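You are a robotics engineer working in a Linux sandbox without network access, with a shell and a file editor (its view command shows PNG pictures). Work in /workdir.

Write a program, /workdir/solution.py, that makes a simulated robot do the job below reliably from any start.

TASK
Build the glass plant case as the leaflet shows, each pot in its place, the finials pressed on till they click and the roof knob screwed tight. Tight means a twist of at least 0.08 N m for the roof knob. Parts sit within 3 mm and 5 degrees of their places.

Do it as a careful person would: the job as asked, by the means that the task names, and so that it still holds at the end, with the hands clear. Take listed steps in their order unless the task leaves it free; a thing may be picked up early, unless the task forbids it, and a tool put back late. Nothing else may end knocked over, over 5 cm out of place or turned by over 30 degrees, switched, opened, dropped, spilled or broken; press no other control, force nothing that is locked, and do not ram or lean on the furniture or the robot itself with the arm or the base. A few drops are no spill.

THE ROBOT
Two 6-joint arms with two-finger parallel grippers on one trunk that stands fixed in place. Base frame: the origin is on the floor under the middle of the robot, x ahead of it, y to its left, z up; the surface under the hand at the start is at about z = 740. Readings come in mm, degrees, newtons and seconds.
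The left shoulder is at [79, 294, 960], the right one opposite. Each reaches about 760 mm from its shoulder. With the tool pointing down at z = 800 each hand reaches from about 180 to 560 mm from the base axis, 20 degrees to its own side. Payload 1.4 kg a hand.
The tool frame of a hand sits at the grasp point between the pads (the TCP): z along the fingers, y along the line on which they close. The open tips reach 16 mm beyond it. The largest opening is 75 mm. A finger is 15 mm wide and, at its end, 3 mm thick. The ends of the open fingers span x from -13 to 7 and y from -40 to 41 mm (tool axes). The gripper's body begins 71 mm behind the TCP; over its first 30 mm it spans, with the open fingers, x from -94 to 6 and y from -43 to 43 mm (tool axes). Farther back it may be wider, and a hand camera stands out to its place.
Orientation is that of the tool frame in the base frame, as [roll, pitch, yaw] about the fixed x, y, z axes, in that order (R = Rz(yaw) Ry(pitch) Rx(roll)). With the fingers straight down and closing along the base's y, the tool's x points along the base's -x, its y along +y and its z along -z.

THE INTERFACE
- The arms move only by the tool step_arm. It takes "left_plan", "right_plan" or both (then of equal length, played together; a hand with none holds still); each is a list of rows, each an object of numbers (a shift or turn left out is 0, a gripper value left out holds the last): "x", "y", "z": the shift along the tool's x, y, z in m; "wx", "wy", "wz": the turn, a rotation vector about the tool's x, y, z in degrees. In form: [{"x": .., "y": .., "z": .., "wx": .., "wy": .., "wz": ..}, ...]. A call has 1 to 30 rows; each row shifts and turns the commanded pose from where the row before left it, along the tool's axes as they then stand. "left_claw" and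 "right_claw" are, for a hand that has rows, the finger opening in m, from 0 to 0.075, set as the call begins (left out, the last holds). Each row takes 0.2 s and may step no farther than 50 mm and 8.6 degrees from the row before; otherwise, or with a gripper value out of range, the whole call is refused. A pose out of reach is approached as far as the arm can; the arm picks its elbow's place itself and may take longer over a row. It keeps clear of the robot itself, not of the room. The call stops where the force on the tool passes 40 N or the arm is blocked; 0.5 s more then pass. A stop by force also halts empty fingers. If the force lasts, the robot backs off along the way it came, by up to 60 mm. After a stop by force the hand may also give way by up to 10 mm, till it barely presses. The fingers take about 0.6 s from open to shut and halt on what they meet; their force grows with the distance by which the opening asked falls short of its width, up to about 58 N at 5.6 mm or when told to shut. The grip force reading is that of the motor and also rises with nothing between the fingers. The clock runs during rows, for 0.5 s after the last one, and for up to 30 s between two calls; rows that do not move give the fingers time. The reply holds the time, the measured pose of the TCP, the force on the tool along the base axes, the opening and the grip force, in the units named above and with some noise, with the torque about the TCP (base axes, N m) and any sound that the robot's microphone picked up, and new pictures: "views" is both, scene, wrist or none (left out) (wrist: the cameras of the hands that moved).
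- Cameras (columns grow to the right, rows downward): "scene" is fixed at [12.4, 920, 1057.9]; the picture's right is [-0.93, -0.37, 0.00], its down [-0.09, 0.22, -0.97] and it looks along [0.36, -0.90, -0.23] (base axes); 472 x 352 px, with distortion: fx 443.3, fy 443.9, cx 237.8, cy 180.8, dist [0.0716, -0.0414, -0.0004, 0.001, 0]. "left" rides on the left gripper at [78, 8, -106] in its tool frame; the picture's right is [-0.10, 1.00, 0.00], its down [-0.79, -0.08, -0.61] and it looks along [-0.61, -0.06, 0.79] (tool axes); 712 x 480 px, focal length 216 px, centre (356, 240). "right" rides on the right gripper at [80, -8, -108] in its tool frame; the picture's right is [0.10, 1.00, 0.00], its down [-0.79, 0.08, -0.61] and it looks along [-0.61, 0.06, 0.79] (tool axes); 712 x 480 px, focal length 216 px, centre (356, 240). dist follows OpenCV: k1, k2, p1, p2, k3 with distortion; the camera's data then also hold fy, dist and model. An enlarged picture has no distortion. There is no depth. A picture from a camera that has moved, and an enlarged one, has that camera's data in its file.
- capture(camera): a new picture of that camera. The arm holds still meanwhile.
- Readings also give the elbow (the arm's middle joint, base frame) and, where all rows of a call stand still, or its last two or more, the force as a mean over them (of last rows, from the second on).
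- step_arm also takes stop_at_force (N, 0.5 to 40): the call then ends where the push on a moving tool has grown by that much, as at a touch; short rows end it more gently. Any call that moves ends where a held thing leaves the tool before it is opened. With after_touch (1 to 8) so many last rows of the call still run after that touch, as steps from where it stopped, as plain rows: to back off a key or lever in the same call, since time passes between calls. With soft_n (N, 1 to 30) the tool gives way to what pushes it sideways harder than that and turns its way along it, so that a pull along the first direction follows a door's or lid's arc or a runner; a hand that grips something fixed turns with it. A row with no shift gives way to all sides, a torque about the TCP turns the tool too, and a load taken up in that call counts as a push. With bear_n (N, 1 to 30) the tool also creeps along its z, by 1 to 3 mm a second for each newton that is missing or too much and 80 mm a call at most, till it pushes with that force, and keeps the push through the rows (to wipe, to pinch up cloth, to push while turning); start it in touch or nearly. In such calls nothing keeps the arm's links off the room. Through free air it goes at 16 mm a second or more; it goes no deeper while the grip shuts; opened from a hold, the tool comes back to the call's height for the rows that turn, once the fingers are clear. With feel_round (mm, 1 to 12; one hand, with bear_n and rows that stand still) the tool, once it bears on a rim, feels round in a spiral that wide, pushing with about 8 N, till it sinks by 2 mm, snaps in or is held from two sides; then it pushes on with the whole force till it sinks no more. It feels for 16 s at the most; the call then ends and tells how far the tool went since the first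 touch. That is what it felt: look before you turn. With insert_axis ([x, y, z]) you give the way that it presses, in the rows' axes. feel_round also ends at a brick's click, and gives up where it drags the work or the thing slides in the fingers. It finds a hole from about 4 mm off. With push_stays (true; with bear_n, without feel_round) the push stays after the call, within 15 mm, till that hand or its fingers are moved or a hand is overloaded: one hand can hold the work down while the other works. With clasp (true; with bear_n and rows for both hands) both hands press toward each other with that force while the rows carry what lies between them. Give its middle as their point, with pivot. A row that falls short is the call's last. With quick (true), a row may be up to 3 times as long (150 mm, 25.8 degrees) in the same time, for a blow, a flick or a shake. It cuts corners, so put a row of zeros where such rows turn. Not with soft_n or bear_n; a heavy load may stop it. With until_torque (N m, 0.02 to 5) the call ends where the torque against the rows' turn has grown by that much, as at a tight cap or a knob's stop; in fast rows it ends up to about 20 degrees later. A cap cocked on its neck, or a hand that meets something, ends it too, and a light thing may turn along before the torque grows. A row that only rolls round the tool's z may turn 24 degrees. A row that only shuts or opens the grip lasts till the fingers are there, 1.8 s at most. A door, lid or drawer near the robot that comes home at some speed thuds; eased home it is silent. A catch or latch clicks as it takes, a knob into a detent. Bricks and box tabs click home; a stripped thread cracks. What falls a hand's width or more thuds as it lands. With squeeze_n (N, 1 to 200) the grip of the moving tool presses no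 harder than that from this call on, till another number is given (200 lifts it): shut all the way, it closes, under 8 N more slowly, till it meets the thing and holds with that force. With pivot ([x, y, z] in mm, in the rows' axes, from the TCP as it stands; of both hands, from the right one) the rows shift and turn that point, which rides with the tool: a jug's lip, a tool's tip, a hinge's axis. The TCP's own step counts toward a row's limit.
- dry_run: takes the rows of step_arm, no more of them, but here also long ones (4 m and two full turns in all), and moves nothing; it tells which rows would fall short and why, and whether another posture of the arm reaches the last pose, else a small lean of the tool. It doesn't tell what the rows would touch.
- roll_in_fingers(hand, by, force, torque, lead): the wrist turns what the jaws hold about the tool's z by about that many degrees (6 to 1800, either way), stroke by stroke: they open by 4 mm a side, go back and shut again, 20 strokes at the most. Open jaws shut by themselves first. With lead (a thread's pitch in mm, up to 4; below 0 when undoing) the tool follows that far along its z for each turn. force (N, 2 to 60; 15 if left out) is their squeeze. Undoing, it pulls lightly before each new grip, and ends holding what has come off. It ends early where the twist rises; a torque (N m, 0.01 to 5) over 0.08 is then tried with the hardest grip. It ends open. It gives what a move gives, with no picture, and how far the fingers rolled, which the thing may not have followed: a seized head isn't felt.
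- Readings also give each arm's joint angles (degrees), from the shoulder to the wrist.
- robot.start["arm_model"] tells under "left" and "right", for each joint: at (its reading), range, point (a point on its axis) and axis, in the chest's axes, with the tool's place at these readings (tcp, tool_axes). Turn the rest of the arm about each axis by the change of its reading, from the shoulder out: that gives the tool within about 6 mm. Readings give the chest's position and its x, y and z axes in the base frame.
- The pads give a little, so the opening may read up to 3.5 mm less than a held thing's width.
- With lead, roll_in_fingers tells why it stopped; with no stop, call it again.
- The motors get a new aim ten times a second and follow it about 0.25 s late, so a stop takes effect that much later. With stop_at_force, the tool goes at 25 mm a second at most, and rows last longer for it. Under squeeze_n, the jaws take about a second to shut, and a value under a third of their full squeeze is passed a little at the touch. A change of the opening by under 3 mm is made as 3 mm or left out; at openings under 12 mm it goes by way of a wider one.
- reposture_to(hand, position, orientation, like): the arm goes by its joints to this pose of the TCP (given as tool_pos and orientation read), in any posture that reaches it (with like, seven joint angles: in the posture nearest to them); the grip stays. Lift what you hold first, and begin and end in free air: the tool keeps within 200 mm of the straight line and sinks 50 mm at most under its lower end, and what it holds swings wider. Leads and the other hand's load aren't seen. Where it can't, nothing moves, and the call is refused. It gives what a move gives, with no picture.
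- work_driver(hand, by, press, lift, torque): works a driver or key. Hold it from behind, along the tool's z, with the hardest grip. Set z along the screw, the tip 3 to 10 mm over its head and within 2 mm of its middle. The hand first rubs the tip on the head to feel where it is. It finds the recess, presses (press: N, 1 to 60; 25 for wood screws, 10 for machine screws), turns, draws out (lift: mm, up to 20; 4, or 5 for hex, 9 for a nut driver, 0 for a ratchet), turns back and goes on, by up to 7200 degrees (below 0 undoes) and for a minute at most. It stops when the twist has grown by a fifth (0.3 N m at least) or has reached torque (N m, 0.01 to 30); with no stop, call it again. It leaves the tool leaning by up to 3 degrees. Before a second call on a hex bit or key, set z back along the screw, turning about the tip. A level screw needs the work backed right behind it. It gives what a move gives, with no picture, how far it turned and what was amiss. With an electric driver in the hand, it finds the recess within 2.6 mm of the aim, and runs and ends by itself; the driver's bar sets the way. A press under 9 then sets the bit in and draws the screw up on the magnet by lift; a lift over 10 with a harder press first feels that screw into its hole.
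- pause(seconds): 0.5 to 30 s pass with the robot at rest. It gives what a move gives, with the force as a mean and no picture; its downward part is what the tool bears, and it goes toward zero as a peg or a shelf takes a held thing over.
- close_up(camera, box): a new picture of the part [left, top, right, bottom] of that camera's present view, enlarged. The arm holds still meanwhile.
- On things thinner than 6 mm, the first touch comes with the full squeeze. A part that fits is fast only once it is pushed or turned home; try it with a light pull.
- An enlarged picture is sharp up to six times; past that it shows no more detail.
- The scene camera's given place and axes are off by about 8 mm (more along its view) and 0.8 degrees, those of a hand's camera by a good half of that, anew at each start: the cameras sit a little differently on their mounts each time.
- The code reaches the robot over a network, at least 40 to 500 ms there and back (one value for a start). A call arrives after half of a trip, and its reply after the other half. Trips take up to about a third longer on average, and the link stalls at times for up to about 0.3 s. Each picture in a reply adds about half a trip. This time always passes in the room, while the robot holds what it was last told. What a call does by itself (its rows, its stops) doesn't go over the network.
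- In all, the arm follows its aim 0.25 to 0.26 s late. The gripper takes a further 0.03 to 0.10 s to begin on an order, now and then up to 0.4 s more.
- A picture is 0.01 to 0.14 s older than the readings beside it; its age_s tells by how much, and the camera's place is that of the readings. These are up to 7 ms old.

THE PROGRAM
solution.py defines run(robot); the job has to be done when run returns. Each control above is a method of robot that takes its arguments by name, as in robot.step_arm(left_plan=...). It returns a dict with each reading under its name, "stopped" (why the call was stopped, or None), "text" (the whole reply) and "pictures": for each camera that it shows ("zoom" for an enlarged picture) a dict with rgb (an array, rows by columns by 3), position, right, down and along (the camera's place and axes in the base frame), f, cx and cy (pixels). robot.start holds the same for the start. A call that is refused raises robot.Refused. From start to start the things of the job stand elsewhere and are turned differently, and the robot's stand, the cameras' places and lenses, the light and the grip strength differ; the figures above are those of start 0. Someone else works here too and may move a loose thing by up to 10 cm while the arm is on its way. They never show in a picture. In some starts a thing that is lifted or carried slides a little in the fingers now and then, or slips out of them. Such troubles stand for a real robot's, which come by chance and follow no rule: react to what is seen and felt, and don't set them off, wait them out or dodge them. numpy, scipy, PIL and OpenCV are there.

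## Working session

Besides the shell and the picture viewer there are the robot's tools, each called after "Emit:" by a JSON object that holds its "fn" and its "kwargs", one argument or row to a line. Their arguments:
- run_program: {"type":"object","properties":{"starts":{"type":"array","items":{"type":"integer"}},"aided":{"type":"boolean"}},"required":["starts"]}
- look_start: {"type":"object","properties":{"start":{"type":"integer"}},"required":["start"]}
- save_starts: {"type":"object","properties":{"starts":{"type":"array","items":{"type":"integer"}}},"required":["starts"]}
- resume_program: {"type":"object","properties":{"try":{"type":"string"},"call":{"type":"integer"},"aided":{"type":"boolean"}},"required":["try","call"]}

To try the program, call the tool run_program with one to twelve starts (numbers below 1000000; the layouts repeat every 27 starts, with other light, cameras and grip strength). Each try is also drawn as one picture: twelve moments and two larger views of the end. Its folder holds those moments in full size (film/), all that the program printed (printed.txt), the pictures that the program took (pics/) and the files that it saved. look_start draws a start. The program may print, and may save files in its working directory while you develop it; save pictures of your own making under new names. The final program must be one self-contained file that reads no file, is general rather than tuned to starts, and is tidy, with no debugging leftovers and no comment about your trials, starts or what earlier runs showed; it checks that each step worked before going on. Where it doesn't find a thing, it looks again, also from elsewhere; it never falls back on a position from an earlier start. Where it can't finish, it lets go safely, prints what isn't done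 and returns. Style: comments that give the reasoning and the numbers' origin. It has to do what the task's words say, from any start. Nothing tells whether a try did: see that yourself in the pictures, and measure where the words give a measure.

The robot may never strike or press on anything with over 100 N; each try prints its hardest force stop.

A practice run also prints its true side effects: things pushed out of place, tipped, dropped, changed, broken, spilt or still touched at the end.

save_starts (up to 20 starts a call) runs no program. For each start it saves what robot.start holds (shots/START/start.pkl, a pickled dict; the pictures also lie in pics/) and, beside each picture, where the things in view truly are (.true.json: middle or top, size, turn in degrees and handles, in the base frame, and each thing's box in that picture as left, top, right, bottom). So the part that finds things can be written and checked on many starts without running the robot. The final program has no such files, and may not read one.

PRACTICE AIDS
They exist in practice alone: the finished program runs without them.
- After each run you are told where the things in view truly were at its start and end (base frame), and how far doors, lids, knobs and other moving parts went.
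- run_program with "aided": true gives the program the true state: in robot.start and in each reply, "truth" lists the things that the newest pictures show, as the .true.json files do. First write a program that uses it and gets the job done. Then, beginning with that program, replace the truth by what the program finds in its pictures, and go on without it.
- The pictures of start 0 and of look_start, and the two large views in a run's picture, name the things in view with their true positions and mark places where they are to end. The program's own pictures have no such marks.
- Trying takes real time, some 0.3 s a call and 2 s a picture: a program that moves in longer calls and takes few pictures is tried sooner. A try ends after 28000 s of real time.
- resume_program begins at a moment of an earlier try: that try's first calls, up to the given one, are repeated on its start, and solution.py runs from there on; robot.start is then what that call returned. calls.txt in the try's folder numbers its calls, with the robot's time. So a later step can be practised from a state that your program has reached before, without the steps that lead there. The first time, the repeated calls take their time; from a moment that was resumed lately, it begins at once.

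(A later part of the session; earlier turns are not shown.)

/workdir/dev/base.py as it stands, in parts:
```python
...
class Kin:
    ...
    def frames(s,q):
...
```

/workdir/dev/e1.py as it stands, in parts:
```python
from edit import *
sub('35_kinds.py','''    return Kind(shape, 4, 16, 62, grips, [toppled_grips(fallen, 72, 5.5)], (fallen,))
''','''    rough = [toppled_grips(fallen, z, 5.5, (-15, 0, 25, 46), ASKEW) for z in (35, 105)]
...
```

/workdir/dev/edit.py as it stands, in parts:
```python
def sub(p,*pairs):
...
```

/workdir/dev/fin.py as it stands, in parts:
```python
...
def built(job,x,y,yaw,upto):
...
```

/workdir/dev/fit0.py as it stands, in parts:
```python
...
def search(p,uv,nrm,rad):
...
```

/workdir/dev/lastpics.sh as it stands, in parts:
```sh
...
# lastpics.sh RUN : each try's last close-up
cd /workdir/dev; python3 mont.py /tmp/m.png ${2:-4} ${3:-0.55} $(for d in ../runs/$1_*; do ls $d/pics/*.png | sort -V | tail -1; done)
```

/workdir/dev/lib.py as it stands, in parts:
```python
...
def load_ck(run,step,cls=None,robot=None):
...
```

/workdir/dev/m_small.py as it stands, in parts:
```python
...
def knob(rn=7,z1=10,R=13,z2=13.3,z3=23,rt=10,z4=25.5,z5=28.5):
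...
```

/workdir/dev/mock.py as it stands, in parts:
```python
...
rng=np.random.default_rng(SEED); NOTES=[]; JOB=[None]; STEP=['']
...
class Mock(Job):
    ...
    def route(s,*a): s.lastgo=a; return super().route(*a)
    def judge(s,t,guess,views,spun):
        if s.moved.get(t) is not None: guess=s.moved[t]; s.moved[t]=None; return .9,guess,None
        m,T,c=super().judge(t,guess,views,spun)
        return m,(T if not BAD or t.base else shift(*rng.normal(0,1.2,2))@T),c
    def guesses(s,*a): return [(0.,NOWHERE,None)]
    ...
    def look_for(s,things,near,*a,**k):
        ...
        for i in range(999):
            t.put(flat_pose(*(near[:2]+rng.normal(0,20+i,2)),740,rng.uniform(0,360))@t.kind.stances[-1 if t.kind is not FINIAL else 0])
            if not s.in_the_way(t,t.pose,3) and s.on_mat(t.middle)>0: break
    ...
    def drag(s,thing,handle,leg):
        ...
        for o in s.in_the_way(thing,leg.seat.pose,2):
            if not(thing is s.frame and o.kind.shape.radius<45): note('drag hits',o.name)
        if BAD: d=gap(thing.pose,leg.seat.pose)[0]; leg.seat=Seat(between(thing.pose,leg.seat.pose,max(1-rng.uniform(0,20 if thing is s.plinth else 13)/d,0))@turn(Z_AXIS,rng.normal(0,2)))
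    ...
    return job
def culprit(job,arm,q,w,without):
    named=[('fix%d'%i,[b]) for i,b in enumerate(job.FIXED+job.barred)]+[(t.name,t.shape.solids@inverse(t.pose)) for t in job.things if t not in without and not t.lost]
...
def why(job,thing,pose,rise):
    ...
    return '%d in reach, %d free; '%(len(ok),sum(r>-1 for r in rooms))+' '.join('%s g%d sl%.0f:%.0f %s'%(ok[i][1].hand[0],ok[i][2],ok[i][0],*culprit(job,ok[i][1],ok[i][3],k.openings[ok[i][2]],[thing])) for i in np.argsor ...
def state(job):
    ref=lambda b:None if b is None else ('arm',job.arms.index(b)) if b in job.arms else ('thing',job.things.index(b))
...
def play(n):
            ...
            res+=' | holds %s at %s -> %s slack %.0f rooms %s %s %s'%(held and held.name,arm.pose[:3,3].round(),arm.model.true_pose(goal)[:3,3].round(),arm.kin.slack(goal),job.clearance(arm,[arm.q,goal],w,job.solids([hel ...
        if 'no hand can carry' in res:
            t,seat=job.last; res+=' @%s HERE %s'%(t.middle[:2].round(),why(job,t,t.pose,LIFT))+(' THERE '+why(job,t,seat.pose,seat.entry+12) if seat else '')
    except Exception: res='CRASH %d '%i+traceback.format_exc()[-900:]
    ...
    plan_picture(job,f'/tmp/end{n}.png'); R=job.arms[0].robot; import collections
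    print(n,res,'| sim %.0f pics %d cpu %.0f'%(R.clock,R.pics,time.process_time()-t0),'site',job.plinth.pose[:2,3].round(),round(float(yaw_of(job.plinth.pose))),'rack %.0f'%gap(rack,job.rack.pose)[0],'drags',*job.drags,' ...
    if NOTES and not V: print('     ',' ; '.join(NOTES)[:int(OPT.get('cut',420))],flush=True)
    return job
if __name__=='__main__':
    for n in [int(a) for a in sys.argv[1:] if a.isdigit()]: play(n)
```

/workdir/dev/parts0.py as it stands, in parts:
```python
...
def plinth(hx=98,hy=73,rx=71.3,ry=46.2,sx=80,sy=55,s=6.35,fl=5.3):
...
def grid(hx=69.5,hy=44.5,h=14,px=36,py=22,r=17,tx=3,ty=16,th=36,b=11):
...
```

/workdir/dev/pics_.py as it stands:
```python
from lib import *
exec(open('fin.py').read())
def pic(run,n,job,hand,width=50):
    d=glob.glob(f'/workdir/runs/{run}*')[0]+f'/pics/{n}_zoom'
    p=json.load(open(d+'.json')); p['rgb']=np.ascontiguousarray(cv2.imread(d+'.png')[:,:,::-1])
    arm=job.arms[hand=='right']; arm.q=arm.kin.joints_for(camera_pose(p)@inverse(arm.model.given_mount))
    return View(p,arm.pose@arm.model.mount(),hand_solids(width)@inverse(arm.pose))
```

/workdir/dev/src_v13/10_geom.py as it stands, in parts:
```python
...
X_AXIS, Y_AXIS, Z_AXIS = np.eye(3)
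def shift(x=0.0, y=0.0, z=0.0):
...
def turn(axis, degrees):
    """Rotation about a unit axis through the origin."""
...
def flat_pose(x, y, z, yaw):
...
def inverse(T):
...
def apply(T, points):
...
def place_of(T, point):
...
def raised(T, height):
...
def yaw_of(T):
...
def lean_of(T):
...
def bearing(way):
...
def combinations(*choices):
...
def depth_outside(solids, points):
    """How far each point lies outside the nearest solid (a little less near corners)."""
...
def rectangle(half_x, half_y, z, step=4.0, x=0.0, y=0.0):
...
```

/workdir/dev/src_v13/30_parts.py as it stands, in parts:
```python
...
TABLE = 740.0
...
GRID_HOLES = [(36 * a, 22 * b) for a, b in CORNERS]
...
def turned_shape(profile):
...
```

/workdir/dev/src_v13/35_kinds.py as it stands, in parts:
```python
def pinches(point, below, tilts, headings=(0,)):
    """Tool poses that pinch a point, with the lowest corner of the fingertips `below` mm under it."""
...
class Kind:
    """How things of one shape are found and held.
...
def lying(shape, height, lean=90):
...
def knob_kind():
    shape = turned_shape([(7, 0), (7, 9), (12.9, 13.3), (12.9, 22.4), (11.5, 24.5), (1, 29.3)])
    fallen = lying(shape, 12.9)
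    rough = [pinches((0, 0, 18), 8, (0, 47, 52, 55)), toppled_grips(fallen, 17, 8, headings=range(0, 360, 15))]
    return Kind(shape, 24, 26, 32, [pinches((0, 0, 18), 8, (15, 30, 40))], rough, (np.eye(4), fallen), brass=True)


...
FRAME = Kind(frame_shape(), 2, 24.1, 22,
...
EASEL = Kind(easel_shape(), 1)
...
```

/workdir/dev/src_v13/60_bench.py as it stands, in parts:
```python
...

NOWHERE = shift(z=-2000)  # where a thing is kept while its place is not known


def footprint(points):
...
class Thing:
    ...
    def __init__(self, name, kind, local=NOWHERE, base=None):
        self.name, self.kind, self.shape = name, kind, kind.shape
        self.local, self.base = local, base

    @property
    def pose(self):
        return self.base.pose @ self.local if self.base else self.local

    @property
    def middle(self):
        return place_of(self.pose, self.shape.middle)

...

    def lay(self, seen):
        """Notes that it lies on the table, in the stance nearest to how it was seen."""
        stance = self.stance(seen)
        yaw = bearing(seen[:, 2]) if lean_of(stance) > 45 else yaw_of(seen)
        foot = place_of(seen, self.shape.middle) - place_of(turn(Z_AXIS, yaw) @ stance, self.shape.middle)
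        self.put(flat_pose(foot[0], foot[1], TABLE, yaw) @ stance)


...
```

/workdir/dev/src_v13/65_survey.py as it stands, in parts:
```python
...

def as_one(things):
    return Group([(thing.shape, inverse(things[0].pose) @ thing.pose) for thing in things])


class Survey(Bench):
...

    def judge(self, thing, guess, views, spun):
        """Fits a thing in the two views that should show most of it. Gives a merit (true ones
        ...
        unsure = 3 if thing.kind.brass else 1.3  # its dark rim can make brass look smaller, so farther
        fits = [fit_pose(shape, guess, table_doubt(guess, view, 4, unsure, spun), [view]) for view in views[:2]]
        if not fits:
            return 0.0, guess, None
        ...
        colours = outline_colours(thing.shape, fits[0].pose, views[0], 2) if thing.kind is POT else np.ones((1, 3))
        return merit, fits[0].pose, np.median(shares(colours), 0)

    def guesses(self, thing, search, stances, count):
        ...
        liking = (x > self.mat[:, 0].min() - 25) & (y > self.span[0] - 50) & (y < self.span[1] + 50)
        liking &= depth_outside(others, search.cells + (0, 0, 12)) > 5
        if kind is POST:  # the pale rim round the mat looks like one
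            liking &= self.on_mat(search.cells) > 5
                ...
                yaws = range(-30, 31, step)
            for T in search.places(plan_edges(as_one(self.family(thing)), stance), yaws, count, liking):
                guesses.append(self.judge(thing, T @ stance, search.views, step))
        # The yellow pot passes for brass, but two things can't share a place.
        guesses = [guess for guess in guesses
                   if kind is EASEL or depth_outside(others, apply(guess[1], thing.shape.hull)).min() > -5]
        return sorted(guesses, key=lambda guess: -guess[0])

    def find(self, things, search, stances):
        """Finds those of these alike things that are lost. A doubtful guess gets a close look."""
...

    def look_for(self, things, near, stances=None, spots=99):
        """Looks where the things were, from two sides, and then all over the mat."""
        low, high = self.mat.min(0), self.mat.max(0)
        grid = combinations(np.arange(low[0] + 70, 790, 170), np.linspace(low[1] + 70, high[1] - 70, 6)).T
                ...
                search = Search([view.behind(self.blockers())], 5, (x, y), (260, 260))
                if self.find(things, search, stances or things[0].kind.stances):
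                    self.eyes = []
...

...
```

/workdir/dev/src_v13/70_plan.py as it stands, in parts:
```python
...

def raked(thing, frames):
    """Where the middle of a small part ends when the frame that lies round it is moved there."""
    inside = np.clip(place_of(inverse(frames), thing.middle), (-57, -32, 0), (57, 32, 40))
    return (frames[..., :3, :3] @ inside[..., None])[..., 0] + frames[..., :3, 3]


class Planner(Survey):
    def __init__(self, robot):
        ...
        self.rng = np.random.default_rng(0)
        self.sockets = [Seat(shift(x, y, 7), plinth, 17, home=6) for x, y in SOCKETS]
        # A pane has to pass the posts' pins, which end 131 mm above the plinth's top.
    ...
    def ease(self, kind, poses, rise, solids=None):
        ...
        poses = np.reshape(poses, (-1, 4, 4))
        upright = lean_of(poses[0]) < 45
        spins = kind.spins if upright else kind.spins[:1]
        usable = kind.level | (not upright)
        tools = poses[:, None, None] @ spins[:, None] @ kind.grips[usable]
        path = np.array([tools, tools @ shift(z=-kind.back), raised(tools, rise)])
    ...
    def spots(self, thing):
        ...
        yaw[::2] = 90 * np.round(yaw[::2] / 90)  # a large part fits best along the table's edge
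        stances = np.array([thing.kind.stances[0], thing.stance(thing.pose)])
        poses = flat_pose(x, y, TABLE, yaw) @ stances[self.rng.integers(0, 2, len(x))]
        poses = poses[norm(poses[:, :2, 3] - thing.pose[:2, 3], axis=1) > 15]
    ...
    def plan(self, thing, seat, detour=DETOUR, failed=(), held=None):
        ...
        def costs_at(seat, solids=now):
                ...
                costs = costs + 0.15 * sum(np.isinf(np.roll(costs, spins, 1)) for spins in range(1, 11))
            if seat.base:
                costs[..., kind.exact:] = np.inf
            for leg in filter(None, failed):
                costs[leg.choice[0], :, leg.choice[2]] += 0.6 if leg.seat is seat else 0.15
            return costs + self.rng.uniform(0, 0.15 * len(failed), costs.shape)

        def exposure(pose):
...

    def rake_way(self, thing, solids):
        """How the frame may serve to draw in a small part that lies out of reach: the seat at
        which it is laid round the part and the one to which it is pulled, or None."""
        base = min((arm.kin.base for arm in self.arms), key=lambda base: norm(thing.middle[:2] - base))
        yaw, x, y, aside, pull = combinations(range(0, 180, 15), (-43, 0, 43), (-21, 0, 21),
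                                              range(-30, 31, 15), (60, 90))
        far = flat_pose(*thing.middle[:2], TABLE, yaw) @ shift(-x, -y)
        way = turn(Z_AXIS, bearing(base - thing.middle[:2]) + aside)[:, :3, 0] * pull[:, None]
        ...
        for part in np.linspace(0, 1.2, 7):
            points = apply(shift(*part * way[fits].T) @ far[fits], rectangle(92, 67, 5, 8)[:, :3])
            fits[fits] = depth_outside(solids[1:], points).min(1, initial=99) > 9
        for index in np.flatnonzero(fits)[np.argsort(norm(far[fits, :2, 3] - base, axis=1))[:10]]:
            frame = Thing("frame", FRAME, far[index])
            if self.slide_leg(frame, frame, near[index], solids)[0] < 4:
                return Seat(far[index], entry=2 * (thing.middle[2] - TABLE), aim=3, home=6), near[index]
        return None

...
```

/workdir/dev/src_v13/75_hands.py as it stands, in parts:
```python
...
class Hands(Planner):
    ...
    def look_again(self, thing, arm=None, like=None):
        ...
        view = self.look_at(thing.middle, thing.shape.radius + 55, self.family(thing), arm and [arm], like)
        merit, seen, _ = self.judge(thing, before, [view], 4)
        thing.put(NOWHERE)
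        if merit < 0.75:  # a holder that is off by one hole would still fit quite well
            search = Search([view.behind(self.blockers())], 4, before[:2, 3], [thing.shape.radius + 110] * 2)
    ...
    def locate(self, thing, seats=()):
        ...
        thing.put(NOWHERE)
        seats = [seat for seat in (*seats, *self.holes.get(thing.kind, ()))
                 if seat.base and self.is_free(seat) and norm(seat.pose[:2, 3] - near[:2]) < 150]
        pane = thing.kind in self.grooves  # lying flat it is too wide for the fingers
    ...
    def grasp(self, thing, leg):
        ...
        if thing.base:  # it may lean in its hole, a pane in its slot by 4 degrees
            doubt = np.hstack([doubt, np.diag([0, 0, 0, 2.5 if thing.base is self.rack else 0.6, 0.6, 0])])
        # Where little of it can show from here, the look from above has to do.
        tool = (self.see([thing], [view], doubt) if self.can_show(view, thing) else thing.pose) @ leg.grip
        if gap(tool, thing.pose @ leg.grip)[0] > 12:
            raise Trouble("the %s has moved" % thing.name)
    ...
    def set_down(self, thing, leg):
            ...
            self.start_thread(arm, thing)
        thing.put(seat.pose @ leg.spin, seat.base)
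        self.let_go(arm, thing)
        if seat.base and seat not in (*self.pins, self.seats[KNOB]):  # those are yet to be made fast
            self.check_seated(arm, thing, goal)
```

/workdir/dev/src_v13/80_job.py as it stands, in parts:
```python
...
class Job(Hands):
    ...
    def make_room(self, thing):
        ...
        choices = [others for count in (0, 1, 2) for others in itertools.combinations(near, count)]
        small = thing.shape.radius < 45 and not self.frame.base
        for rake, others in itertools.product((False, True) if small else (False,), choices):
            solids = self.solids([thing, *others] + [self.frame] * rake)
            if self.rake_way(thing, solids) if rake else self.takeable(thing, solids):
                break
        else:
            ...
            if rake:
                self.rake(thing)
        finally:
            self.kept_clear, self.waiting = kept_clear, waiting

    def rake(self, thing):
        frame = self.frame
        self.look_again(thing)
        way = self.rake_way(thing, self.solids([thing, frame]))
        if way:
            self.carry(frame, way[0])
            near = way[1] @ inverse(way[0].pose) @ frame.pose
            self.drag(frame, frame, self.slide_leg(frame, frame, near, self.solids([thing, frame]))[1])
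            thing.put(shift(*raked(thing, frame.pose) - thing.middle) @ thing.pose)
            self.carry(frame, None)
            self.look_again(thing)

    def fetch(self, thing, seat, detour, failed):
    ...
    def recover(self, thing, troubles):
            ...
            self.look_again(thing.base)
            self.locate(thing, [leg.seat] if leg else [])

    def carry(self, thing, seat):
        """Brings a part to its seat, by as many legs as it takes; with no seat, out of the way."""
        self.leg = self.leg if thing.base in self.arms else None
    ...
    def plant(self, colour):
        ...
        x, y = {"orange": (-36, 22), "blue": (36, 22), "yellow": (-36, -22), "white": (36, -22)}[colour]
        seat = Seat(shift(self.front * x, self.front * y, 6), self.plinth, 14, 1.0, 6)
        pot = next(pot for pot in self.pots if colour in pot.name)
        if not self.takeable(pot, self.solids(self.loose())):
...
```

```bash
cd /workdir/dev && cat > e_.py <<'E'
from edit import *
sub('35_kinds.py','''    shape = turned_shape([(7, 0), (7, 9), (12.9, 13.3), (12.9, 22.4), (11.5, 24.5), (1, 29.3)])
    fallen = lying(shape, 12.9)
    rough = [pinches((0, 0, 18), 8, (0, 47, 52, 55)), toppled_grips(fallen, 17, 8, headings=range(0, 360, 15))]
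    return Kind(shape, 24, 26, 32, [pinches((0, 0, 18), 8, (15, 30, 40))], rough, (np.eye(4), fallen), brass=True)
''','''    """Once fallen, it may rest on its rim, on the edges of its rim and its stem, or on its dome."""
    shape = turned_shape([(7, 0), (7, 9), (12.9, 13.3), (12.9, 22.4), (11.5, 24.5), (1, 29.3)])
    stances = np.eye(4), lying(shape, 12.9), lying(shape, 6.4, 67), shift(z=29.3) @ turn(Y_AXIS, 180)
    rough = [pinches((0, 0, 18), 8, (0, 47, 52, 55))]
    rough += [toppled_grips(stance, 17, 8, headings=range(0, 360, 15)) for stance in stances[1:3]]
    return Kind(shape, 24, 26, 32, [pinches((0, 0, 18), 8, (15, 30, 40))], rough, stances, brass=True)
''')
sub('60_bench.py','''NOWHERE = shift(z=-2000)  # where a thing is kept while its place is not known
''','''NOWHERE = shift(z=-2000)  # where a thing is kept while its place is not known
PERCH = 21  # about how high the tops of the plinth, the grid in it, the rack and the stand are
''','''    def lay(self, seen):
        """Notes that it lies on the table, in the stance nearest to how it was seen."""
        stance = self.stance(seen)
        yaw = bearing(seen[:, 2]) if lean_of(stance) > 45 else yaw_of(seen)
        foot = place_of(seen, self.shape.middle) - place_of(turn(Z_AXIS, yaw) @ stance, self.shape.middle)
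        self.put(flat_pose(foot[0], foot[1], TABLE, yaw) @ stance)
''','''    def perched(self, pose):
        """Whether at this pose it would lie on top of something, rather than on the table."""
        return place_of(pose - self.stance(pose), self.shape.middle)[2] > TABLE + PERCH / 2

    def lay(self, seen):
        """Notes that it lies loose: on the table in the stance nearest to how it was seen, or else
        just as it was seen."""
        stance, perched = self.stance(seen), self.perched(seen)
        yaw = bearing(seen[:, 2]) if lean_of(stance) > 45 else yaw_of(seen)
        if perched:
            stance = turn(Y_AXIS, lean_of(seen)) if lean_of(stance) > 45 else turn(Z_AXIS, -yaw) @ seen
        x, y, z = place_of(seen - turn(Z_AXIS, yaw) @ stance, self.shape.middle)
        self.put(flat_pose(x, y, z if perched else TABLE, yaw) @ stance)
''')
sub('65_survey.py','''def as_one(things):''','''def perch_doubt(thing, T, degrees):
    """What has fallen on top of something else may also lean, and lie higher or lower."""
    middle = shift(*place_of(T, thing.shape.middle))
    return doubt_about(T, middle, thing.perched(T) * degrees * np.array([0, 0, 0.3, 1, 1, 0]))


def as_one(things):''','''    def judge(self, thing, guess, views, spun):''','''    def judge(self, thing, guess, views, spun, rocked=0):''',
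'''        fits = [fit_pose(shape, guess, table_doubt(guess, view, 4, unsure, spun), [view]) for view in views[:2]]
''','''        leaning = perch_doubt(thing, guess, rocked)
        fits = [fit_pose(shape, guess, np.hstack([table_doubt(guess, view, 4, unsure, spun), leaning]), [view])
                for view in views[:2]]
''','''        return merit, fits[0].pose, np.median(shares(colours), 0)
''','''        colour = np.median(shares(colours), 0)
        if thing.colour is not None:
            merit *= np.clip(1.6 - 5 * norm(colour - thing.colour), 0.5, 1)
        return merit, fits[0].pose, colour
''','''        liking &= depth_outside(others, search.cells + (0, 0, 12)) > 5
''','','''            for T in search.places(plan_edges(as_one(self.family(thing)), stance), yaws, count, liking):
                guesses.append(self.judge(thing, T @ stance, search.views, step))
        # The yellow pot passes for brass, but two things can't share a place.
        guesses = [guess for guess in guesses
                   if kind is EASEL or depth_outside(others, apply(guess[1], thing.shape.hull)).min() > -5]
''','''            perched = thing.perched(raised(stance, TABLE))
            room = depth_outside(others, search.cells + (0, 0, 12 + PERCH * perched)) > 5
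            if perched:
                room &= depth_outside(others, search.cells + (0, 0, 3)) < 0
            for T in search.places(plan_edges(as_one(self.family(thing)), stance), yaws, count, liking * room):
                guess = self.judge(thing, T @ stance, search.views, step, 10)
                # The yellow pot passes for brass, but two things can't share a place.
                if kind is EASEL or depth_outside(others, apply(guess[1], thing.shape.hull)).min() > -5 - 5 * perched:
                    guesses.append(guess)
''','''        """Looks where the things were, from two sides, and then all over the mat."""
''','''        """Looks where the things were, from two sides, and then all over the mat. Unless their
        stances are given, they may also have fallen onto something."""
        usual = things[0].kind.stances
        stances = stances or (*usual, raised(min(usual, key=lambda stance: abs(stance[2, 2])), PERCH))
''','search, stances or things[0].kind.stances)','search, stances)')
sub('60_bench.py','''        self.local, self.base = local, base

    @property
    def pose(self):
        return self.base.pose @ self.local if self.base else self.local

    @property
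    def middle''','''        self.local, self.base = local, base
        self.colour = None  # as it was first seen

    @property
    def pose(self):
        return self.base.pose @ self.local if self.base else self.local

    @property
    def middle''')
sub('70_plan.py','''        upright = lean_of(poses[0]) < 45
        spins = kind.spins if upright else kind.spins[:1]
        usable = kind.level | (not upright)
''','''        on_end = abs(poses[0, 2, 2]) > 0.7
        spins = kind.spins if on_end else kind.spins[:1]
        usable = kind.level if on_end else np.abs((poses[0] @ kind.grips)[:, 2, 1]) < 0.12  # fingertips level
''','''        stances = np.array([thing.kind.stances[0], thing.stance(thing.pose)])
''','''        # What lies upside down can only be stood up by way of its side.
        stances = np.array([thing.kind.stances[int(lean_of(thing.pose) > 135)], thing.stance(thing.pose)])
''','''def raked(thing, frames):
    """Where the middle of a small part ends when the frame that lies round it is moved there."""
    inside = np.clip(place_of(inverse(frames), thing.middle), (-57, -32, 0), (57, 32, 40))
    return (frames[..., :3, :3] @ inside[..., None])[..., 0] + frames[..., :3, 3]
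''','''def raked(thing, poses):
    """Where the middle of a small part ends when the frame or roof that lies round it is moved there."""
    inside = np.clip(place_of(inverse(poses), thing.middle), (-55, -30, 0), (55, 30, 40))
    return (poses[..., :3, :3] @ inside[..., None])[..., 0] + poses[..., :3, 3]
''','''    def rake_way(self, thing, solids):
        """How the frame may serve to draw in a small part that lies out of reach: the seat at
        which it is laid round the part and the one to which it is pulled, or None."""
''','''    def rake_way(self, thing, rake, solids):
        """How the frame or the hollow roof may serve to draw in a small part that lies out of reach:
        the seat at which it is laid round the part and the pose to which it is pulled, or None."""
        length, width, _ = rake.shape.filling.max(0)
''','''        yaw, x, y, aside, pull = combinations(range(0, 180, 15), (-43, 0, 43), (-21, 0, 21),
                                              range(-30, 31, 15), (60, 90))
''','''        yaw, x, y, aside, pull = combinations(range(0, 180, 15), (-1, 0, 1), (-1, 0, 1),
                                              range(-30, 31, 15), (60, 90, 120))
        x, y = (43 * x, 21 * y) if rake.kind is FRAME else (37 * x, 12 * y)  # the roof is low near its rim
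''','rectangle(92, 67, 5, 8)','rectangle(length, width, 5, 8)','''            frame = Thing("frame", FRAME, far[index])
            if self.slide_leg(frame, frame, near[index], solids)[0] < 4:
                return Seat(far[index], entry=2 * (thing.middle[2] - TABLE), aim=3, home=6), near[index]
''','''            laid, entry = Thing(rake.name, rake.kind, far[index]), 2 * (thing.middle[2] - TABLE)
            if (self.slide_leg(laid, laid, near[index], solids)[0] < 5
                    and np.isfinite(self.ease(rake.kind, laid.pose, max(entry + 12, LIFT), solids)).any()):
                return Seat(laid.pose, entry=entry, aim=3, home=6), near[index]
''')
sub('75_hands.py','''        merit, seen, _ = self.judge(thing, before, [view], 4)
        thing.put(NOWHERE)
''','''        merit, seen, _ = self.judge(thing, before, [view], 4, 4)
        if thing is self.knob and lean_of(before) > 45:
            merit *= 0.8  # its stances look much alike, so all are tried
        thing.put(NOWHERE)
''','''0.6, 0.6, 0])])
        # Where little''' .replace('0.6, 0.6, 0])])','0.6, 0.6, 0])])'),'''0.6, 0.6, 0])])
        else:
            doubt = np.hstack([doubt, perch_doubt(thing, thing.pose, 3)])
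        # Where little''','''        thing.put(seat.pose @ leg.spin, seat.base)
        self.let_go(arm, thing)
''','''        if seat.base:
            thing.put(seat.pose @ leg.spin, seat.base)
        else:
            thing.lay(seat.pose @ leg.spin)
        self.let_go(arm, thing)
''')
sub('80_job.py','''        small = thing.shape.radius < 45 and not self.frame.base
        for rake, others in itertools.product((False, True) if small else (False,), choices):
            solids = self.solids([thing, *others] + [self.frame] * rake)
            if self.rake_way(thing, solids) if rake else self.takeable(thing, solids):
''','''        rakes = [rake for rake, most in ((self.frame, 45), (self.roof, 20))
                 if thing.shape.radius < most and rake in self.loose() and not thing.perched(thing.pose)]
        for rake, others in itertools.product([None] + rakes, choices):
            solids = self.solids([thing, rake, *others])
            if self.rake_way(thing, rake, solids) if rake else self.takeable(thing, solids):
''','''                self.rake(thing)
''','''                self.draw_in(thing, rake)
''','''    def rake(self, thing):
        frame = self.frame
        self.look_again(thing)
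        way = self.rake_way(thing, self.solids([thing, frame]))
        if way:
            self.carry(frame, way[0])
            near = way[1] @ inverse(way[0].pose) @ frame.pose
            self.drag(frame, frame, self.slide_leg(frame, frame, near, self.solids([thing, frame]))[1])
            thing.put(shift(*raked(thing, frame.pose) - thing.middle) @ thing.pose)
            self.carry(frame, None)
            self.look_again(thing)
''','''    def draw_in(self, thing, rake):
        self.look_again(thing)
        way = self.rake_way(thing, rake, self.solids([thing, rake]))
        if way:
            self.carry(rake, way[0])
            near = way[1] @ inverse(way[0].pose) @ rake.pose
            self.drag(rake, rake, self.slide_leg(rake, rake, near, self.solids([thing, rake]))[1])
            thing.put(shift(*raked(thing, rake.pose) - thing.middle) @ thing.pose)
            self.carry(rake, None)
            self.look_again(thing)
''','''            self.locate(thing, [leg.seat] if leg else [])
''','''            self.locate(thing, [leg.seat] if leg else [])
        elif not thing.lost and troubles == 2:
            self.look_again(thing)
''')
E
python3 e_.py; grep -n "def place_of" -A4 src/10_geom.py; grep -n "def lean_of" -A4 src/10_geom.py;  grep -n "def bearing" -A4 src/10_geom.py; grep -n "def raised" -A4 src/10_geom.py; grep -n "class Shape" -A32 src/*.py | cut -d- -f3-; grep -n "colour" src/*.py | grep -v colours | cut -c1-150
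```

```text
41:def place_of(T, point):
42-    return T[..., :3, :3] @ np.asarray(point, float) + T[..., :3, 3]
43-
44-
45-def from_vector(v):
77:def lean_of(T):
78-    return np.degrees(np.arccos(np.clip(T[..., 2, 2], -1, 1)))
79-
80-
81-def unit(v):
90:def bearing(way):
91-    return np.degrees(np.arctan2(way[..., 1], way[..., 0]))
92-
93-
94-def combinations(*choices):
69:def raised(T, height):
70-    return shift(z=height) @ T
71-
72-
73-def yaw_of(T):
src/30_parts.py:11:class Shape:
    """Edges to see a thing by, and solids to keep clear of; `opaque` are those that hide edges.
    `turned` and `rods` are rounded pieces, whose outline depends on the eye."""

    def __init__(self, edges, solids, turned=None, opaque=None, rods=None):
        self.edges = np.vstack([np.zeros((0, 6)), *edges])
        self.solids = np.array(solids)
        self.opaque = self.solids if opaque is None else np.reshape(opaque, (-1, PLANES, 4))
        self.turned, self.rods = turned, rods
        points = np.vstack([self.edges[:, :3], turned.rims[:, :3]]) if turned else self.edges[:, :3]
        low, high = points.min(0), points.max(0)
        self.middle = (low + high) / 2
        self.bounds = box(*np.transpose([low - 1, high + 1]).ravel())
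        self.filling = combinations(*(np.linspace(a, b, 2 + int((b - a) / 20)) for a, b in zip(low, high))).T
        self.radius = norm(points - self.middle, axis=1).max()
        self.hull = points[np.unique((points / 8).round(), axis=0, return_index=True)[1]]

    def edges_from(self, eye):
        """The edges that face the eye. The solids are shrunk, since the edges lie on them."""
        edges = np.vstack([self.edges] + [piece.outline(eye) for piece in (self.turned, self.rods) if piece])
        return edges[~hidden(self.opaque, eye, edges[:, :3], -0.12)]


class Group:
    """Several shapes, each at its pose, that are looked for as one."""

    def __init__(self, members):
        self.members = members
        self.opaque = np.concatenate([shape.opaque @ inverse(T) for shape, T in members])

    def edges_from(self, eye):
        edges = np.vstack([moved_edges(T, shape.edges_from(place_of(inverse(T), eye)))
                           for shape, T in self.members])
src/42_search.py:25:    """Up to 1 for what looks like a brass part. Wood has nearly the same colour, but it is matt,
src/42_search.py:26:    and its colour goes on outside the outline."""
src/42_search.py:87:    def colour_maps(self, z):
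src/42_search.py:88:        """For each view, the colour of each cell at this height; NaN where it isn't shown."""
src/42_search.py:97:        maps = self.colour_maps(z)
src/42_search.py:106:        """The corners of the work mat, anticlockwise. Its colour is the commonest on the table."""
src/42_search.py:107:        maps = self.colour_maps(0)
src/60_bench.py:22:        self.colour = None  # as it was first seen
src/65_survey.py:120:        reach 0.6 to 0.95), the pose and the colour within its outline."""
src/65_survey.py:137:        if thing.colour is not None:
src/65_survey.py:138:            merit *= np.clip(1.6 - 5 * norm(colour - thing.colour), 0.5, 1)
src/65_survey.py:139:        return merit, fits[0].pose, colour
src/65_survey.py:175:        for merit, pose, colour in self.guesses(missing[0], search, stances, count):
src/65_survey.py:184:                merit, pose, colour = self.guesses(missing[0], closer, stances, 4)[0]
src/65_survey.py:186:                missing[0].colour = colour
src/65_survey.py:241:            norm(pot.colour - POT_COLOURS[name]) ** 2 for pot, name in zip(self.pots, names)))
src/80_job.py:193:    def plant(self, colour):
src/80_job.py:196:        x, y = {"orange": (-36, 22), "blue": (36, 22), "yellow": (-36, -22), "white": (36, -22)}[colour]
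src/80_job.py:198:        pot = next(pot for pot in self.pots if colour in pot.name)
src/80_job.py:272:        for colour in POT_COLOURS:
src/80_job.py:273:            yield "the %s pot" % colour, functools.partial(self.plant, colour)
```

```bash
cd /workdir/dev && grep -n "GRID_HOLES =" src/*.py && cat > e_.py <<'E'
from edit import *
sub('60_bench.py','''        self.colour = None  # as it was first seen
''','')
sub('65_survey.py','''        if thing.colour is not None:
            merit *= np.clip(1.6 - 5 * norm(colour - thing.colour), 0.5, 1)
''','''        unlike = {name + " pot": norm(colour - usual) for name, usual in POT_COLOURS.items()}
        if unlike.get(thing.name, 0) > min(unlike.values()) + 0.15:  # more than orange differs from yellow
            merit /= 2
''')
sub('80_job.py','''        rakes = [rake for rake, most in ((self.frame, 45), (self.roof, 20))
                 if thing.shape.radius < most and rake in self.loose() and not thing.perched(thing.pose)]
''','''        rakes = [self.frame] * (thing.kind in (POT, KNOB, FINIAL)) + [self.roof] * (thing.kind is FINIAL)
        rakes = [rake for rake in rakes if rake in self.loose() and not thing.perched(thing.pose)]
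''','''        seat = Seat(shift(self.front * x, self.front * y, 6), self.plinth, 14, 1.0, 6)
''','''        seat = self.beds[GRID_HOLES.index((self.front * x, self.front * y))]
''')
sub('70_plan.py','''        self.sockets = [''','''        self.beds = [Seat(shift(x, y, 6), plinth, 14, 1.0, 6) for x, y in GRID_HOLES]
        self.sockets = [''')
sub('75_hands.py','''        seats = [seat for seat in (*seats, *self.holes.get(thing.kind, ()))
''','''        holes = self.beds if thing.kind is POT and self.grid.base else self.holes.get(thing.kind, ())
        seats = [seat for seat in dict.fromkeys((*seats, *holes))
''')
E
python3 e_.py; cat > b_.py <<'E'
from pics_ import *
exec(open('mock.py').read().split('def culprit')[1].join(['def culprit','']).split('def state')[0])
print(POT.shape.radius,KNOB.shape.radius,FINIAL.shape.radius)
job=load_ck('074_start171',1); built(job,412,9,88,4); out=[]
pot=next(p for p in job.pots if 'blue' in p.name); usual=POT.stances
st=(*usual, raised(min(usual, key=lambda stance: abs(stance[2, 2])), PERCH))
for n in (178,185,189):
    v=pic('073_start171',n,job,'left',52); pot.put(NOWHERE); t0=time.time()
    s=Search([v.behind(job.blockers())],5,(440,-20),(260,260)); G=job.guesses(pot,s,st,8)
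    print(n,'%.1fs'%(time.time()-t0),[('%.2f'%g[0],place_of(g[1],POT.shape.middle).round(),round(float(lean_of(g[1]))),round(float(bearing(g[1][:,2])))) for g in G[:3]])
    pot.lay(G[0][1]); out.append(drawn(v,POT.shape,pot.pose)); print('   ',why(job,pot,pot.pose,LIFT))
    if n==178: P=pot.pose
v=pic('073_start171',176,job,'left',52); pot.put(P); m,T,c=job.judge(pot,P,[v],4,4); pot.lay(T); print(m,pot.middle,lean_of(T),bearing(T[:,2]),c); out.append(drawn(v,POT.shape,pot.pose)); print(why(job,pot,pot.pose,LIFT))
pickle.dump(pot.pose,open('/tmp/p171.pkl','wb'))
cv2.imwrite('/tmp/m.png',cv2.resize(np.vstack([np.hstack(out[:2]),np.hstack(out[2:])]),None,fx=.8,fy=.8,interpolation=cv2.INTER_AREA))
E
python3 b_.py
```

```text
src/30_parts.py:53:GRID_HOLES = [(36 * a, 22 * b) for a, b in CORNERS]
27.047412075834536 16.23645589406752 16.233915116200404
178 1.4s [('0.81', array([406., -28., 778.]), 91, 165), ('0.56', array([404., -27., 780.]), 80, 162), ('0.33', array([376., -28., 777.]), 90, -10)]
    82 in reach, 22 free; r g70 sl23:3 grid l g70 sl3:3 grid r g69 sl28:3 grid
185 1.4s [('0.91', array([406., -28., 776.]), 92, 166), ('0.73', array([407., -28., 776.]), 93, 166), ('0.62', array([379., -21., 777.]), 86, -14)]
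    84 in reach, 15 free; r g70 sl22:1 grid r g69 sl28:1 grid l g69 sl8:1 grid
189 1.4s [('0.88', array([406., -27., 777.]), 91, 165), ('0.75', array([406., -27., 777.]), 91, 165), ('0.48', array([392., -26., 779.]), 82, 178)]
    83 in reach, 21 free; r g70 sl23:2 grid l g70 sl3:2 grid r g69 sl28:2 grid
0.9492803726108292 [405.21 -28.72 776.46] 90.76030022418591 164.89075852968838 [0.12 0.3  0.57]
82 in reach, 19 free; r g70 sl23:2 grid l g70 sl3:2 grid r g69 sl28:2 grid
```

```bash
cd /workdir/dev && cat > m_sc.py <<'E'
import mock
from mock import *
exec(open('fin.py').read())
def from_ck(run):
    job=load_ck(run,1,Mock,Robot); mock.JOB[0]=job; job.taken=[]; job.drags=[]; job.moved={}; job.fell=[]; job.dropped=[]
    for a in job.arms: a.robot.cmd[a.hand]=a.aim.copy(); a.robot.r[a.hand+'_width']=a.width
    return job
def attempt(tag,job,f):
    NOTES.clear(); t0=time.process_time(); job.taken=[]; job.drags=[]
    try: f(); res='OK'
    except Trouble as e:
        res='FAIL %s'%e
        if 'no hand can carry' in res: t,seat=job.last; res+=' @%s HERE %s'%(t.middle[:2].round(),why(job,t,t.pose,LIFT))
    print(tag,res,job.taken,job.drags,'cpu %.0f'%(time.process_time()-t0),' ; '.join(NOTES)[:300],flush=True)
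if __name__=='__main__':
    job=from_ck('074_start171'); built(job,412,9,88,4); pot=next(p for p in job.pots if 'blue' in p.name); pot.put(pickle.load(open('/tmp/p171.pkl','rb')))
    attempt('171',job,lambda:job.plant('blue'))
    job=from_ck('074_start180'); built(job,378,73,-2,23); job.knob.put(flat_pose(578,-53,740,134)@KNOB.stances[2])
    attempt('180',job,job.fit_knob)
    job=from_ck('074_start187'); built(job,387,150,-90,20)
    for t,s in zip(job.finials[1:],job.pins): t.put(s.pose,job.plinth)
    job.finials[0].put(pickle.load(open('/tmp/f187.pkl','rb')))
    attempt('187',job,job.fit_finial)
E
python3 m_sc.py v 2>&1 | cut -c1-220
```

```text
Traceback (most recent call last):
  File "/workdir/dev/m_sc.py", line 17, in <module>
    attempt('171',job,lambda:job.plant('blue'))
    ~~~~~~~^^^^^^^^^^^^^^^^^^^^^^^^^^^^^^^^^^^^
  File "/workdir/dev/m_sc.py", line 10, in attempt
    try: f(); res='OK'
         ~^^
  File "/workdir/dev/m_sc.py", line 17, in <lambda>
    attempt('171',job,lambda:job.plant('blue'))
                             ~~~~~~~~~^^^^^^^^
  File "/workdir/dev/src/80_job.py", line 201, in plant
    self.carry(pot, seat)
    ~~~~~~~~~~^^^^^^^^^^^
  File "/workdir/dev/src/80_job.py", line 104, in carry
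    self.fetch(thing, seat, detour, failed)
    ~~~~~~~~~~^^^^^^^^^^^^^^^^^^^^^^^^^^^^^
  File "/workdir/dev/src/80_job.py", line 66, in fetch
    if not self.look_again(thing.base or thing, leg.arm, like):
           ~~~~~~~~~~~~~~~^^^^^^^^^^^^^^^^^^^^^^^^^^^^^^^^^^^^
  File "/workdir/dev/src/75_hands.py", line 35, in look_again
    merit, seen, _ = self.judge(thing, before, [view], 4, 4)
                     ~~~~~~~~~~^^^^^^^^^^^^^^^^^^^^^^^^^^^^^
TypeError: Mock.judge() takes 5 positional arguments but 6 were given
```

```bash
cd /workdir/dev && sed -i 's/def judge(s,t,guess,views,spun):/def judge(s,t,guess,views,spun,rocked=0):/; s/not(thing is s.frame and o.kind.shape.radius<45)/not(thing in (s.frame,s.roof) and o.kind.shape.radius<45)/' mock.py && python3 m_sc.py v 2>&1 | cut -c1-220
```

```text
   ## look_for blue pot
  FOUND blue pot [518. -25. 757.] -77
   ## look_for blue pot
  FOUND blue pot [527.   6. 757.] -98
   ## look_for blue pot
  FOUND blue pot [514.  59. 757.] 5
 leg blue pot right from [531.  60. 764.] lean 46 to [ 345. -226.  777.] lean 34 table
   ## TROUBLE no free way for the right arm
   ## look_for blue pot
  FOUND blue pot [526.  49. 757.] -15
   ## look_for blue pot
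  FOUND blue pot [513.  74. 757.] -40
   ## look_for blue pot
  FOUND blue pot [521. 118. 757.] -12
 leg blue pot left from [530. 116. 766.] lean 20 to [379. 259. 766.] lean 20 table
   ## look_for blue pot
  FOUND blue pot [376. 272. 757.] 45
   ## look_for blue pot
  FOUND blue pot [365. 264. 757.] -161
   ## look_for blue pot
  FOUND blue pot [363. 249. 757.] 104
 leg blue pot left from [360. 260. 765.] lean 0 to [357. 333. 765.] lean 0 table
   ## look_for blue pot
  FOUND blue pot [378. 392. 757.] -161
   ## look_for blue pot
  FOUND blue pot [348. 422. 757.] 52
   ## look_for blue pot
  FOUND blue pot [345. 414. 757.] 16
 leg blue pot left from [354. 417. 766.] lean 20 to [376. 270. 766.] lean 20 table
   ## look_for blue pot
  FOUND blue pot [374. 282. 757.] 28
   ## look_for blue pot
  FOUND blue pot [351. 275. 757.] -107
   ## look_for blue pot
  FOUND blue pot [347. 293. 757.] -49
 leg blue pot left from [359. 278. 768.] lean 32 to [377. 204. 780.] lean 48 table
   ## look_for blue pot
  FOUND blue pot [331. 207. 757.] -81
   ## look_for blue pot
  FOUND blue pot [327. 228. 757.] 124
   ## look_for blue pot
  FOUND blue pot [371. 230. 757.] 66
 leg blue pot left from [378. 245. 764.] lean 46 to [369. 265. 777.] lean 34 table
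   ## TROUBLE no free way for the left arm
   ## look_for blue pot
  FOUND blue pot [364. 231. 757.] -120
   ## look_for blue pot
  FOUND blue pot [386. 245. 757.] -91
   ## look_for blue pot
  FOUND blue pot [406. 225. 757.] 51
   ## look_for blue pot
  FOUND blue pot [390. 189. 757.] 60
 leg blue pot left from [395. 198. 766.] lean 15 to [350. 248. 766.] lean 15 table
   ## look_for blue pot
  FOUND blue pot [348. 248. 757.] -171
   ## look_for blue pot
  FOUND blue pot [357. 212. 757.] -7
   ## look_for blue pot
  FOUND blue pot [359. 214. 757.] -82
 leg blue pot left from [361. 202. 765.] lean 0 to [378. 385. 765.] lean 0 table
   ## look_for blue pot
  FOUND blue pot [369. 427. 757.] 70
   ## look_for blue pot
  FOUND blue pot [350. 377. 757.] -14
   ## look_for blue pot
  FOUND blue pot [348. 372. 757.] 140
 leg blue pot left from [339. 379. 765.] lean 0 to [384. 230. 765.] lean 0 table
   ## TROUBLE no free way for the left arm
   ## look_for blue pot
  FOUND blue pot [336. 350. 757.] 32
   ## look_for blue pot
  FOUND blue pot [323. 386. 757.] 170
   ## look_for blue pot
  FOUND blue pot [353. 379. 757.] -30
 leg blue pot left from [363. 373. 765.] lean 0 to [385. 238. 765.] lean 0 table
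   ## TROUBLE no free way for the left arm
   ## look_for blue pot
  FOUND blue pot [336. 377. 757.] 25
   ## look_for blue pot
  FOUND blue pot [381. 367. 757.] 179
   ## look_for blue pot
  FOUND blue pot [387. 380. 757.] 114
 leg blue pot left from [380. 395. 765.] lean 35 to [383. 237. 776.] lean 45 table
   ## look_for blue pot
  FOUND blue pot [374. 211. 757.] -152
   ## look_for blue pot
  FOUND blue pot [361. 245. 757.] 176
   ## look_for blue pot
  FOUND blue pot [355. 220. 757.] -13
 leg blue pot left from [368. 216. 766.] lean 20 to [386. 404. 766.] lean 20 table
   ## TROUBLE no free way for the left arm
   ## look_for blue pot
  FOUND blue pot [363. 217. 757.] -31
   ## look_for blue pot
  FOUND blue pot [338. 262. 757.] 137
   ## look_for blue pot
  FOUND blue pot [344. 300. 757.] -79
 leg blue pot left from [347. 285. 765.] lean 35 to [401. 221. 776.] lean 45 table
   ## TROUBLE no free way for the left arm
171 FAIL no free way for the left arm ['pot', 'pot', 'pot', 'pot', 'pot', 'pot', 'pot', 'pot', 'pot', 'pot', 'pot', 'pot', 'pot'] [] cpu 98 :TROUBLE no free way for the right arm ; :TROUBLE no free way for the left arm ;
 leg knob right from [574. -57. 761.] lean 35 to [ 536. -379.  761.] lean 35 table
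 leg knob right from [ 542. -372.  763.] lean 27 to [379.  67. 971.] lean 40 plinth
180 OK ['kno', 'kno'] [] cpu 5 
 leg roof right from [505. -44. 803.] lean 58 to [ 713. -110.  803.] lean 58 table
 drag roof [ 722. -102.] -> [605. -74.] -180
 leg roof right from [599. -74. 807.] lean 30 to [ 311. -119.  807.] lean 30 table
 leg finial right from [654. -89. 756.] lean 46 to [550.  -8. 756.] lean 46 table
 leg finial left from [556.  -2. 756.] lean 50 to [325.  66. 903.] lean 40 plinth
187 OK ['roo', 'roo', 'fin', 'fin'] ['roof'] cpu 4 
```

```bash
cd /workdir/dev && python3 - <<'E'
s=open('mock.py').read()
s=s.replace("        m,T,c=super().judge(t,guess,views,spun)\n","        lib.outline_colours=lambda *a:np.array([POT_COLOURS.get(t.name.split()[0],BRASS)])\n        m,T,c=super().judge(t,guess,views,spun)\n")
s=s.replace("@t.kind.stances[-1 if t.kind is not FINIAL else 0])","@t.kind.stances[rng.integers(1,4) if t.kind is KNOB else -1 if t.kind is not FINIAL else 0])")
open('mock.py','w').write(s)
E
cat > m_rnd.py <<'E'
from m_sc import *
what=sys.argv[1]; r=np.random.default_rng(int(OPT.get('seed',0)))
SITES={'074_start171':(412,9,88),'074_start180':(378,73,-2),'074_start187':(387,150,-90)}
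for i in range(int(OPT.get('n',12))):
    run=list(SITES)[i%3]; job=from_ck(run); x,y,yaw=SITES[run]
    if what=='knob':
        built(job,x,y,yaw,23); t=job.knob; k=1+(i//3)%3
        while True:
            t.put(flat_pose(*r.normal((x,y),130),740,r.uniform(0,360))@KNOB.stances[k])
            if not job.in_the_way(t,t.pose,3) and job.on_mat(t.middle)>0: break
        attempt('%s st%d %s'%(run[-3:],k,t.middle[:2].round()),job,job.fit_knob)
    if what=='pot':
        built(job,x,y,yaw,4+i%3); c=list(POT_COLOURS)[1+i%3]; t=next(p for p in job.pots if c in p.name)
        while True:
            t.put(job.plinth.pose@flat_pose(*r.uniform((-80,-55),(80,55)),20.5,r.uniform(0,360))@POT.stances[1])
            if depth_outside(job.solids([t]),apply(t.pose,t.shape.hull)).min()>-3: break
        attempt('%s %s'%(run[-3:],place_of(inverse(job.plinth.pose),t.middle).round()),job,lambda:job.plant(c))
    if what=='fin':
        built(job,x,y,yaw,20); t=job.finials[0]
        for f,s in zip(job.finials[1:],job.pins): f.put(s.pose,job.plinth)
        while True:
            d,a=r.uniform(700,770),r.uniform(-.1,.4); t.put(flat_pose(60+d*np.cos(a),-300+d*np.sin(a),740,r.uniform(0,360))@FINIAL.stances[0])
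            if not job.in_the_way(t,t.pose,15): break
        attempt('%s %.0f %s'%(run[-3:],d,t.middle[:2].round()),job,job.fit_finial)
E
(python3 m_sc.py v 2>&1 | head -5; python3 m_rnd.py pot n=9; python3 m_rnd.py fin n=9) > /tmp/o1.txt 2>&1 & python3 m_rnd.py knob n=18 2>&1 | cut -c1-260; wait; cut -c1-260 /tmp/o1.txt
```

```text
171 st1 [582. 132.] OK ['kno', 'kno', 'kno'] [] cpu 11 
180 st1 [556. -13.] OK ['kno', 'kno'] [] cpu 6 
187 st1 [504. 162.] OK ['kno', 'kno', 'kno'] [] cpu 13 
171 st2 [ 607. -156.] OK ['kno', 'kno'] [] cpu 4 
180 st2 [554. 174.] OK ['kno', 'kno'] [] cpu 5 
187 st2 [347. 340.] OK ['kno', 'kno'] [] cpu 5 
171 st3 [646. 180.] FAIL no hand can carry the knob @[646. 180.] HERE no reach (best slack -14) [] [] cpu 2 
180 st3 [221.  72.] FAIL no hand can carry the knob @[221.  72.] HERE 34 in reach, 0 free; l g160 sl33:-23 orange pot l g166 sl40:-28 plinth l g159 sl31:-29 fix0 [] [] cpu 2 
187 st3 [220. 201.] OK ['kno', 'kno', 'kno', 'kno'] [] cpu 28 
171 st1 [ 502. -145.] OK ['kno', 'kno', 'kno'] [] cpu 18 
180 st1 [321. -79.] OK ['kno', 'kno', 'kno', 'kno'] [] cpu 31 
187 st1 [593. 322.] OK ['kno', 'kno', 'kno'] [] cpu 16 
171 st2 [544. -71.] OK ['kno', 'kno'] [] cpu 4 
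180 st2 [292. 196.] OK ['kno', 'kno'] [] cpu 4 
187 st2 [338.   9.] OK ['kno'] [] cpu 5 
171 st3 [617. -47.] FAIL no hand can carry the knob @[617. -47.] HERE no reach (best slack -122) [] [] cpu 2 
180 st3 [ 302. -101.] OK ['kno', 'kno', 'kno', 'kno'] [] cpu 22 
187 st3 [452. 279.] FAIL no hand can carry the knob @[452. 279.] HERE 38 in reach, 0 free; l g160 sl39:-22 pane rack l g167 sl44:-24 pane rack l g166 sl38:-25 fix0 [] [] cpu 2 
 leg blue pot right from [394. -26. 783.] lean 7 to [ 351. -169.  766.] lean 15 table
 leg blue pot right from [ 351. -176.  769.] lean 21 to [390. 205. 779.] lean 59 table
 leg blue pot left from [395. 209. 783.] lean 15 to [431. -26. 789.] lean 15 plinth
171 OK ['pot~', 'pot', 'pot'] [] cpu 5 
 leg knob right from [574. -57. 761.] lean 35 to [ 536. -379.  761.] lean 35 table
171 [-78.  35.  37.] OK ['pot', 'pot', 'pot'] [] cpu 7 
180 [-32.  -9.  37.] OK ['pot~', 'pot', 'pot'] [] cpu 5 :room left -7 orange pot [354.  70. 786.] ; :room left -7 orange pot [354.  70. 815.]
187 [ 18. -13.  37.] OK ['pot~', 'pot', 'pot'] [] cpu 5 
171 [77. 21. 37.] OK ['pot', 'pot', 'pot'] [] cpu 6 :room left -4 orange pot [403.  80. 785.] ; :room left -4 orange pot [403.  80. 814.]
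180 [-3. 43. 37.] OK ['pot~', 'pot', 'pot'] [] cpu 5 :room left -13 blue pot [387. 111. 785.] ; :room left -13 blue pot [387. 111. 814.]
187 [ 15. -18.  37.] FAIL no hand can carry the white pot @[369. 135.] HERE 73 in reach, 0 free; l g67 sl56:-1 blue pot r g32 sl15:-2 orange pot r g33 sl44:-3 blue pot [] [] cpu 2 
171 [-67.  37.  37.] OK ['pot', 'pot', 'pot'] [] cpu 6 
180 [-26. -39.  37.] OK ['pot', 'pot', 'pot'] [] cpu 6 
187 [ 47. -30.  37.] OK ['pot~', 'pot', 'pot'] [] cpu 4 
171 745 [ 804. -274.] OK ['roo', 'roo', 'roo', 'fin~', 'fin', 'fin'] ['roof'] cpu 7 
180 742 [ 777. -106.] FAIL no hand can carry the finial @[777. -95.] HERE no reach (best slack -31) [] [] cpu 1 
187 765 [789. -68.] FAIL no hand can carry the finial @[789. -68.] HERE no reach (best slack -34) [] [] cpu 1 
171 760 [ 817. -363.] FAIL no hand can carry the finial @[ 817. -363.] HERE no reach (best slack -37) [] [] cpu 1 
180 721 [ 777. -220.] FAIL no hand can carry the finial @[ 777. -220.] HERE no reach (best slack -13) [] [] cpu 1 
187 709 [ 749. -135.] OK ['roo', 'roo', 'fin'] ['roof'] cpu 2 
171 743 [ 800. -232.] OK ['roo', 'roo', 'roo', 'fin', 'fin', 'fin'] ['roof'] cpu 7 :TROUBLE the finial is not where it was expected
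180 769 [ 806. -115.] FAIL no hand can carry the finial @[809. -70.] HERE no reach (best slack -45) [] [] cpu 1 
187 748 [ 805. -229.] OK ['roo', 'roo', 'roo', 'fin~', 'fin', 'fin'] ['roof'] cpu 7 :TROUBLE the finial is not where it was expected
```

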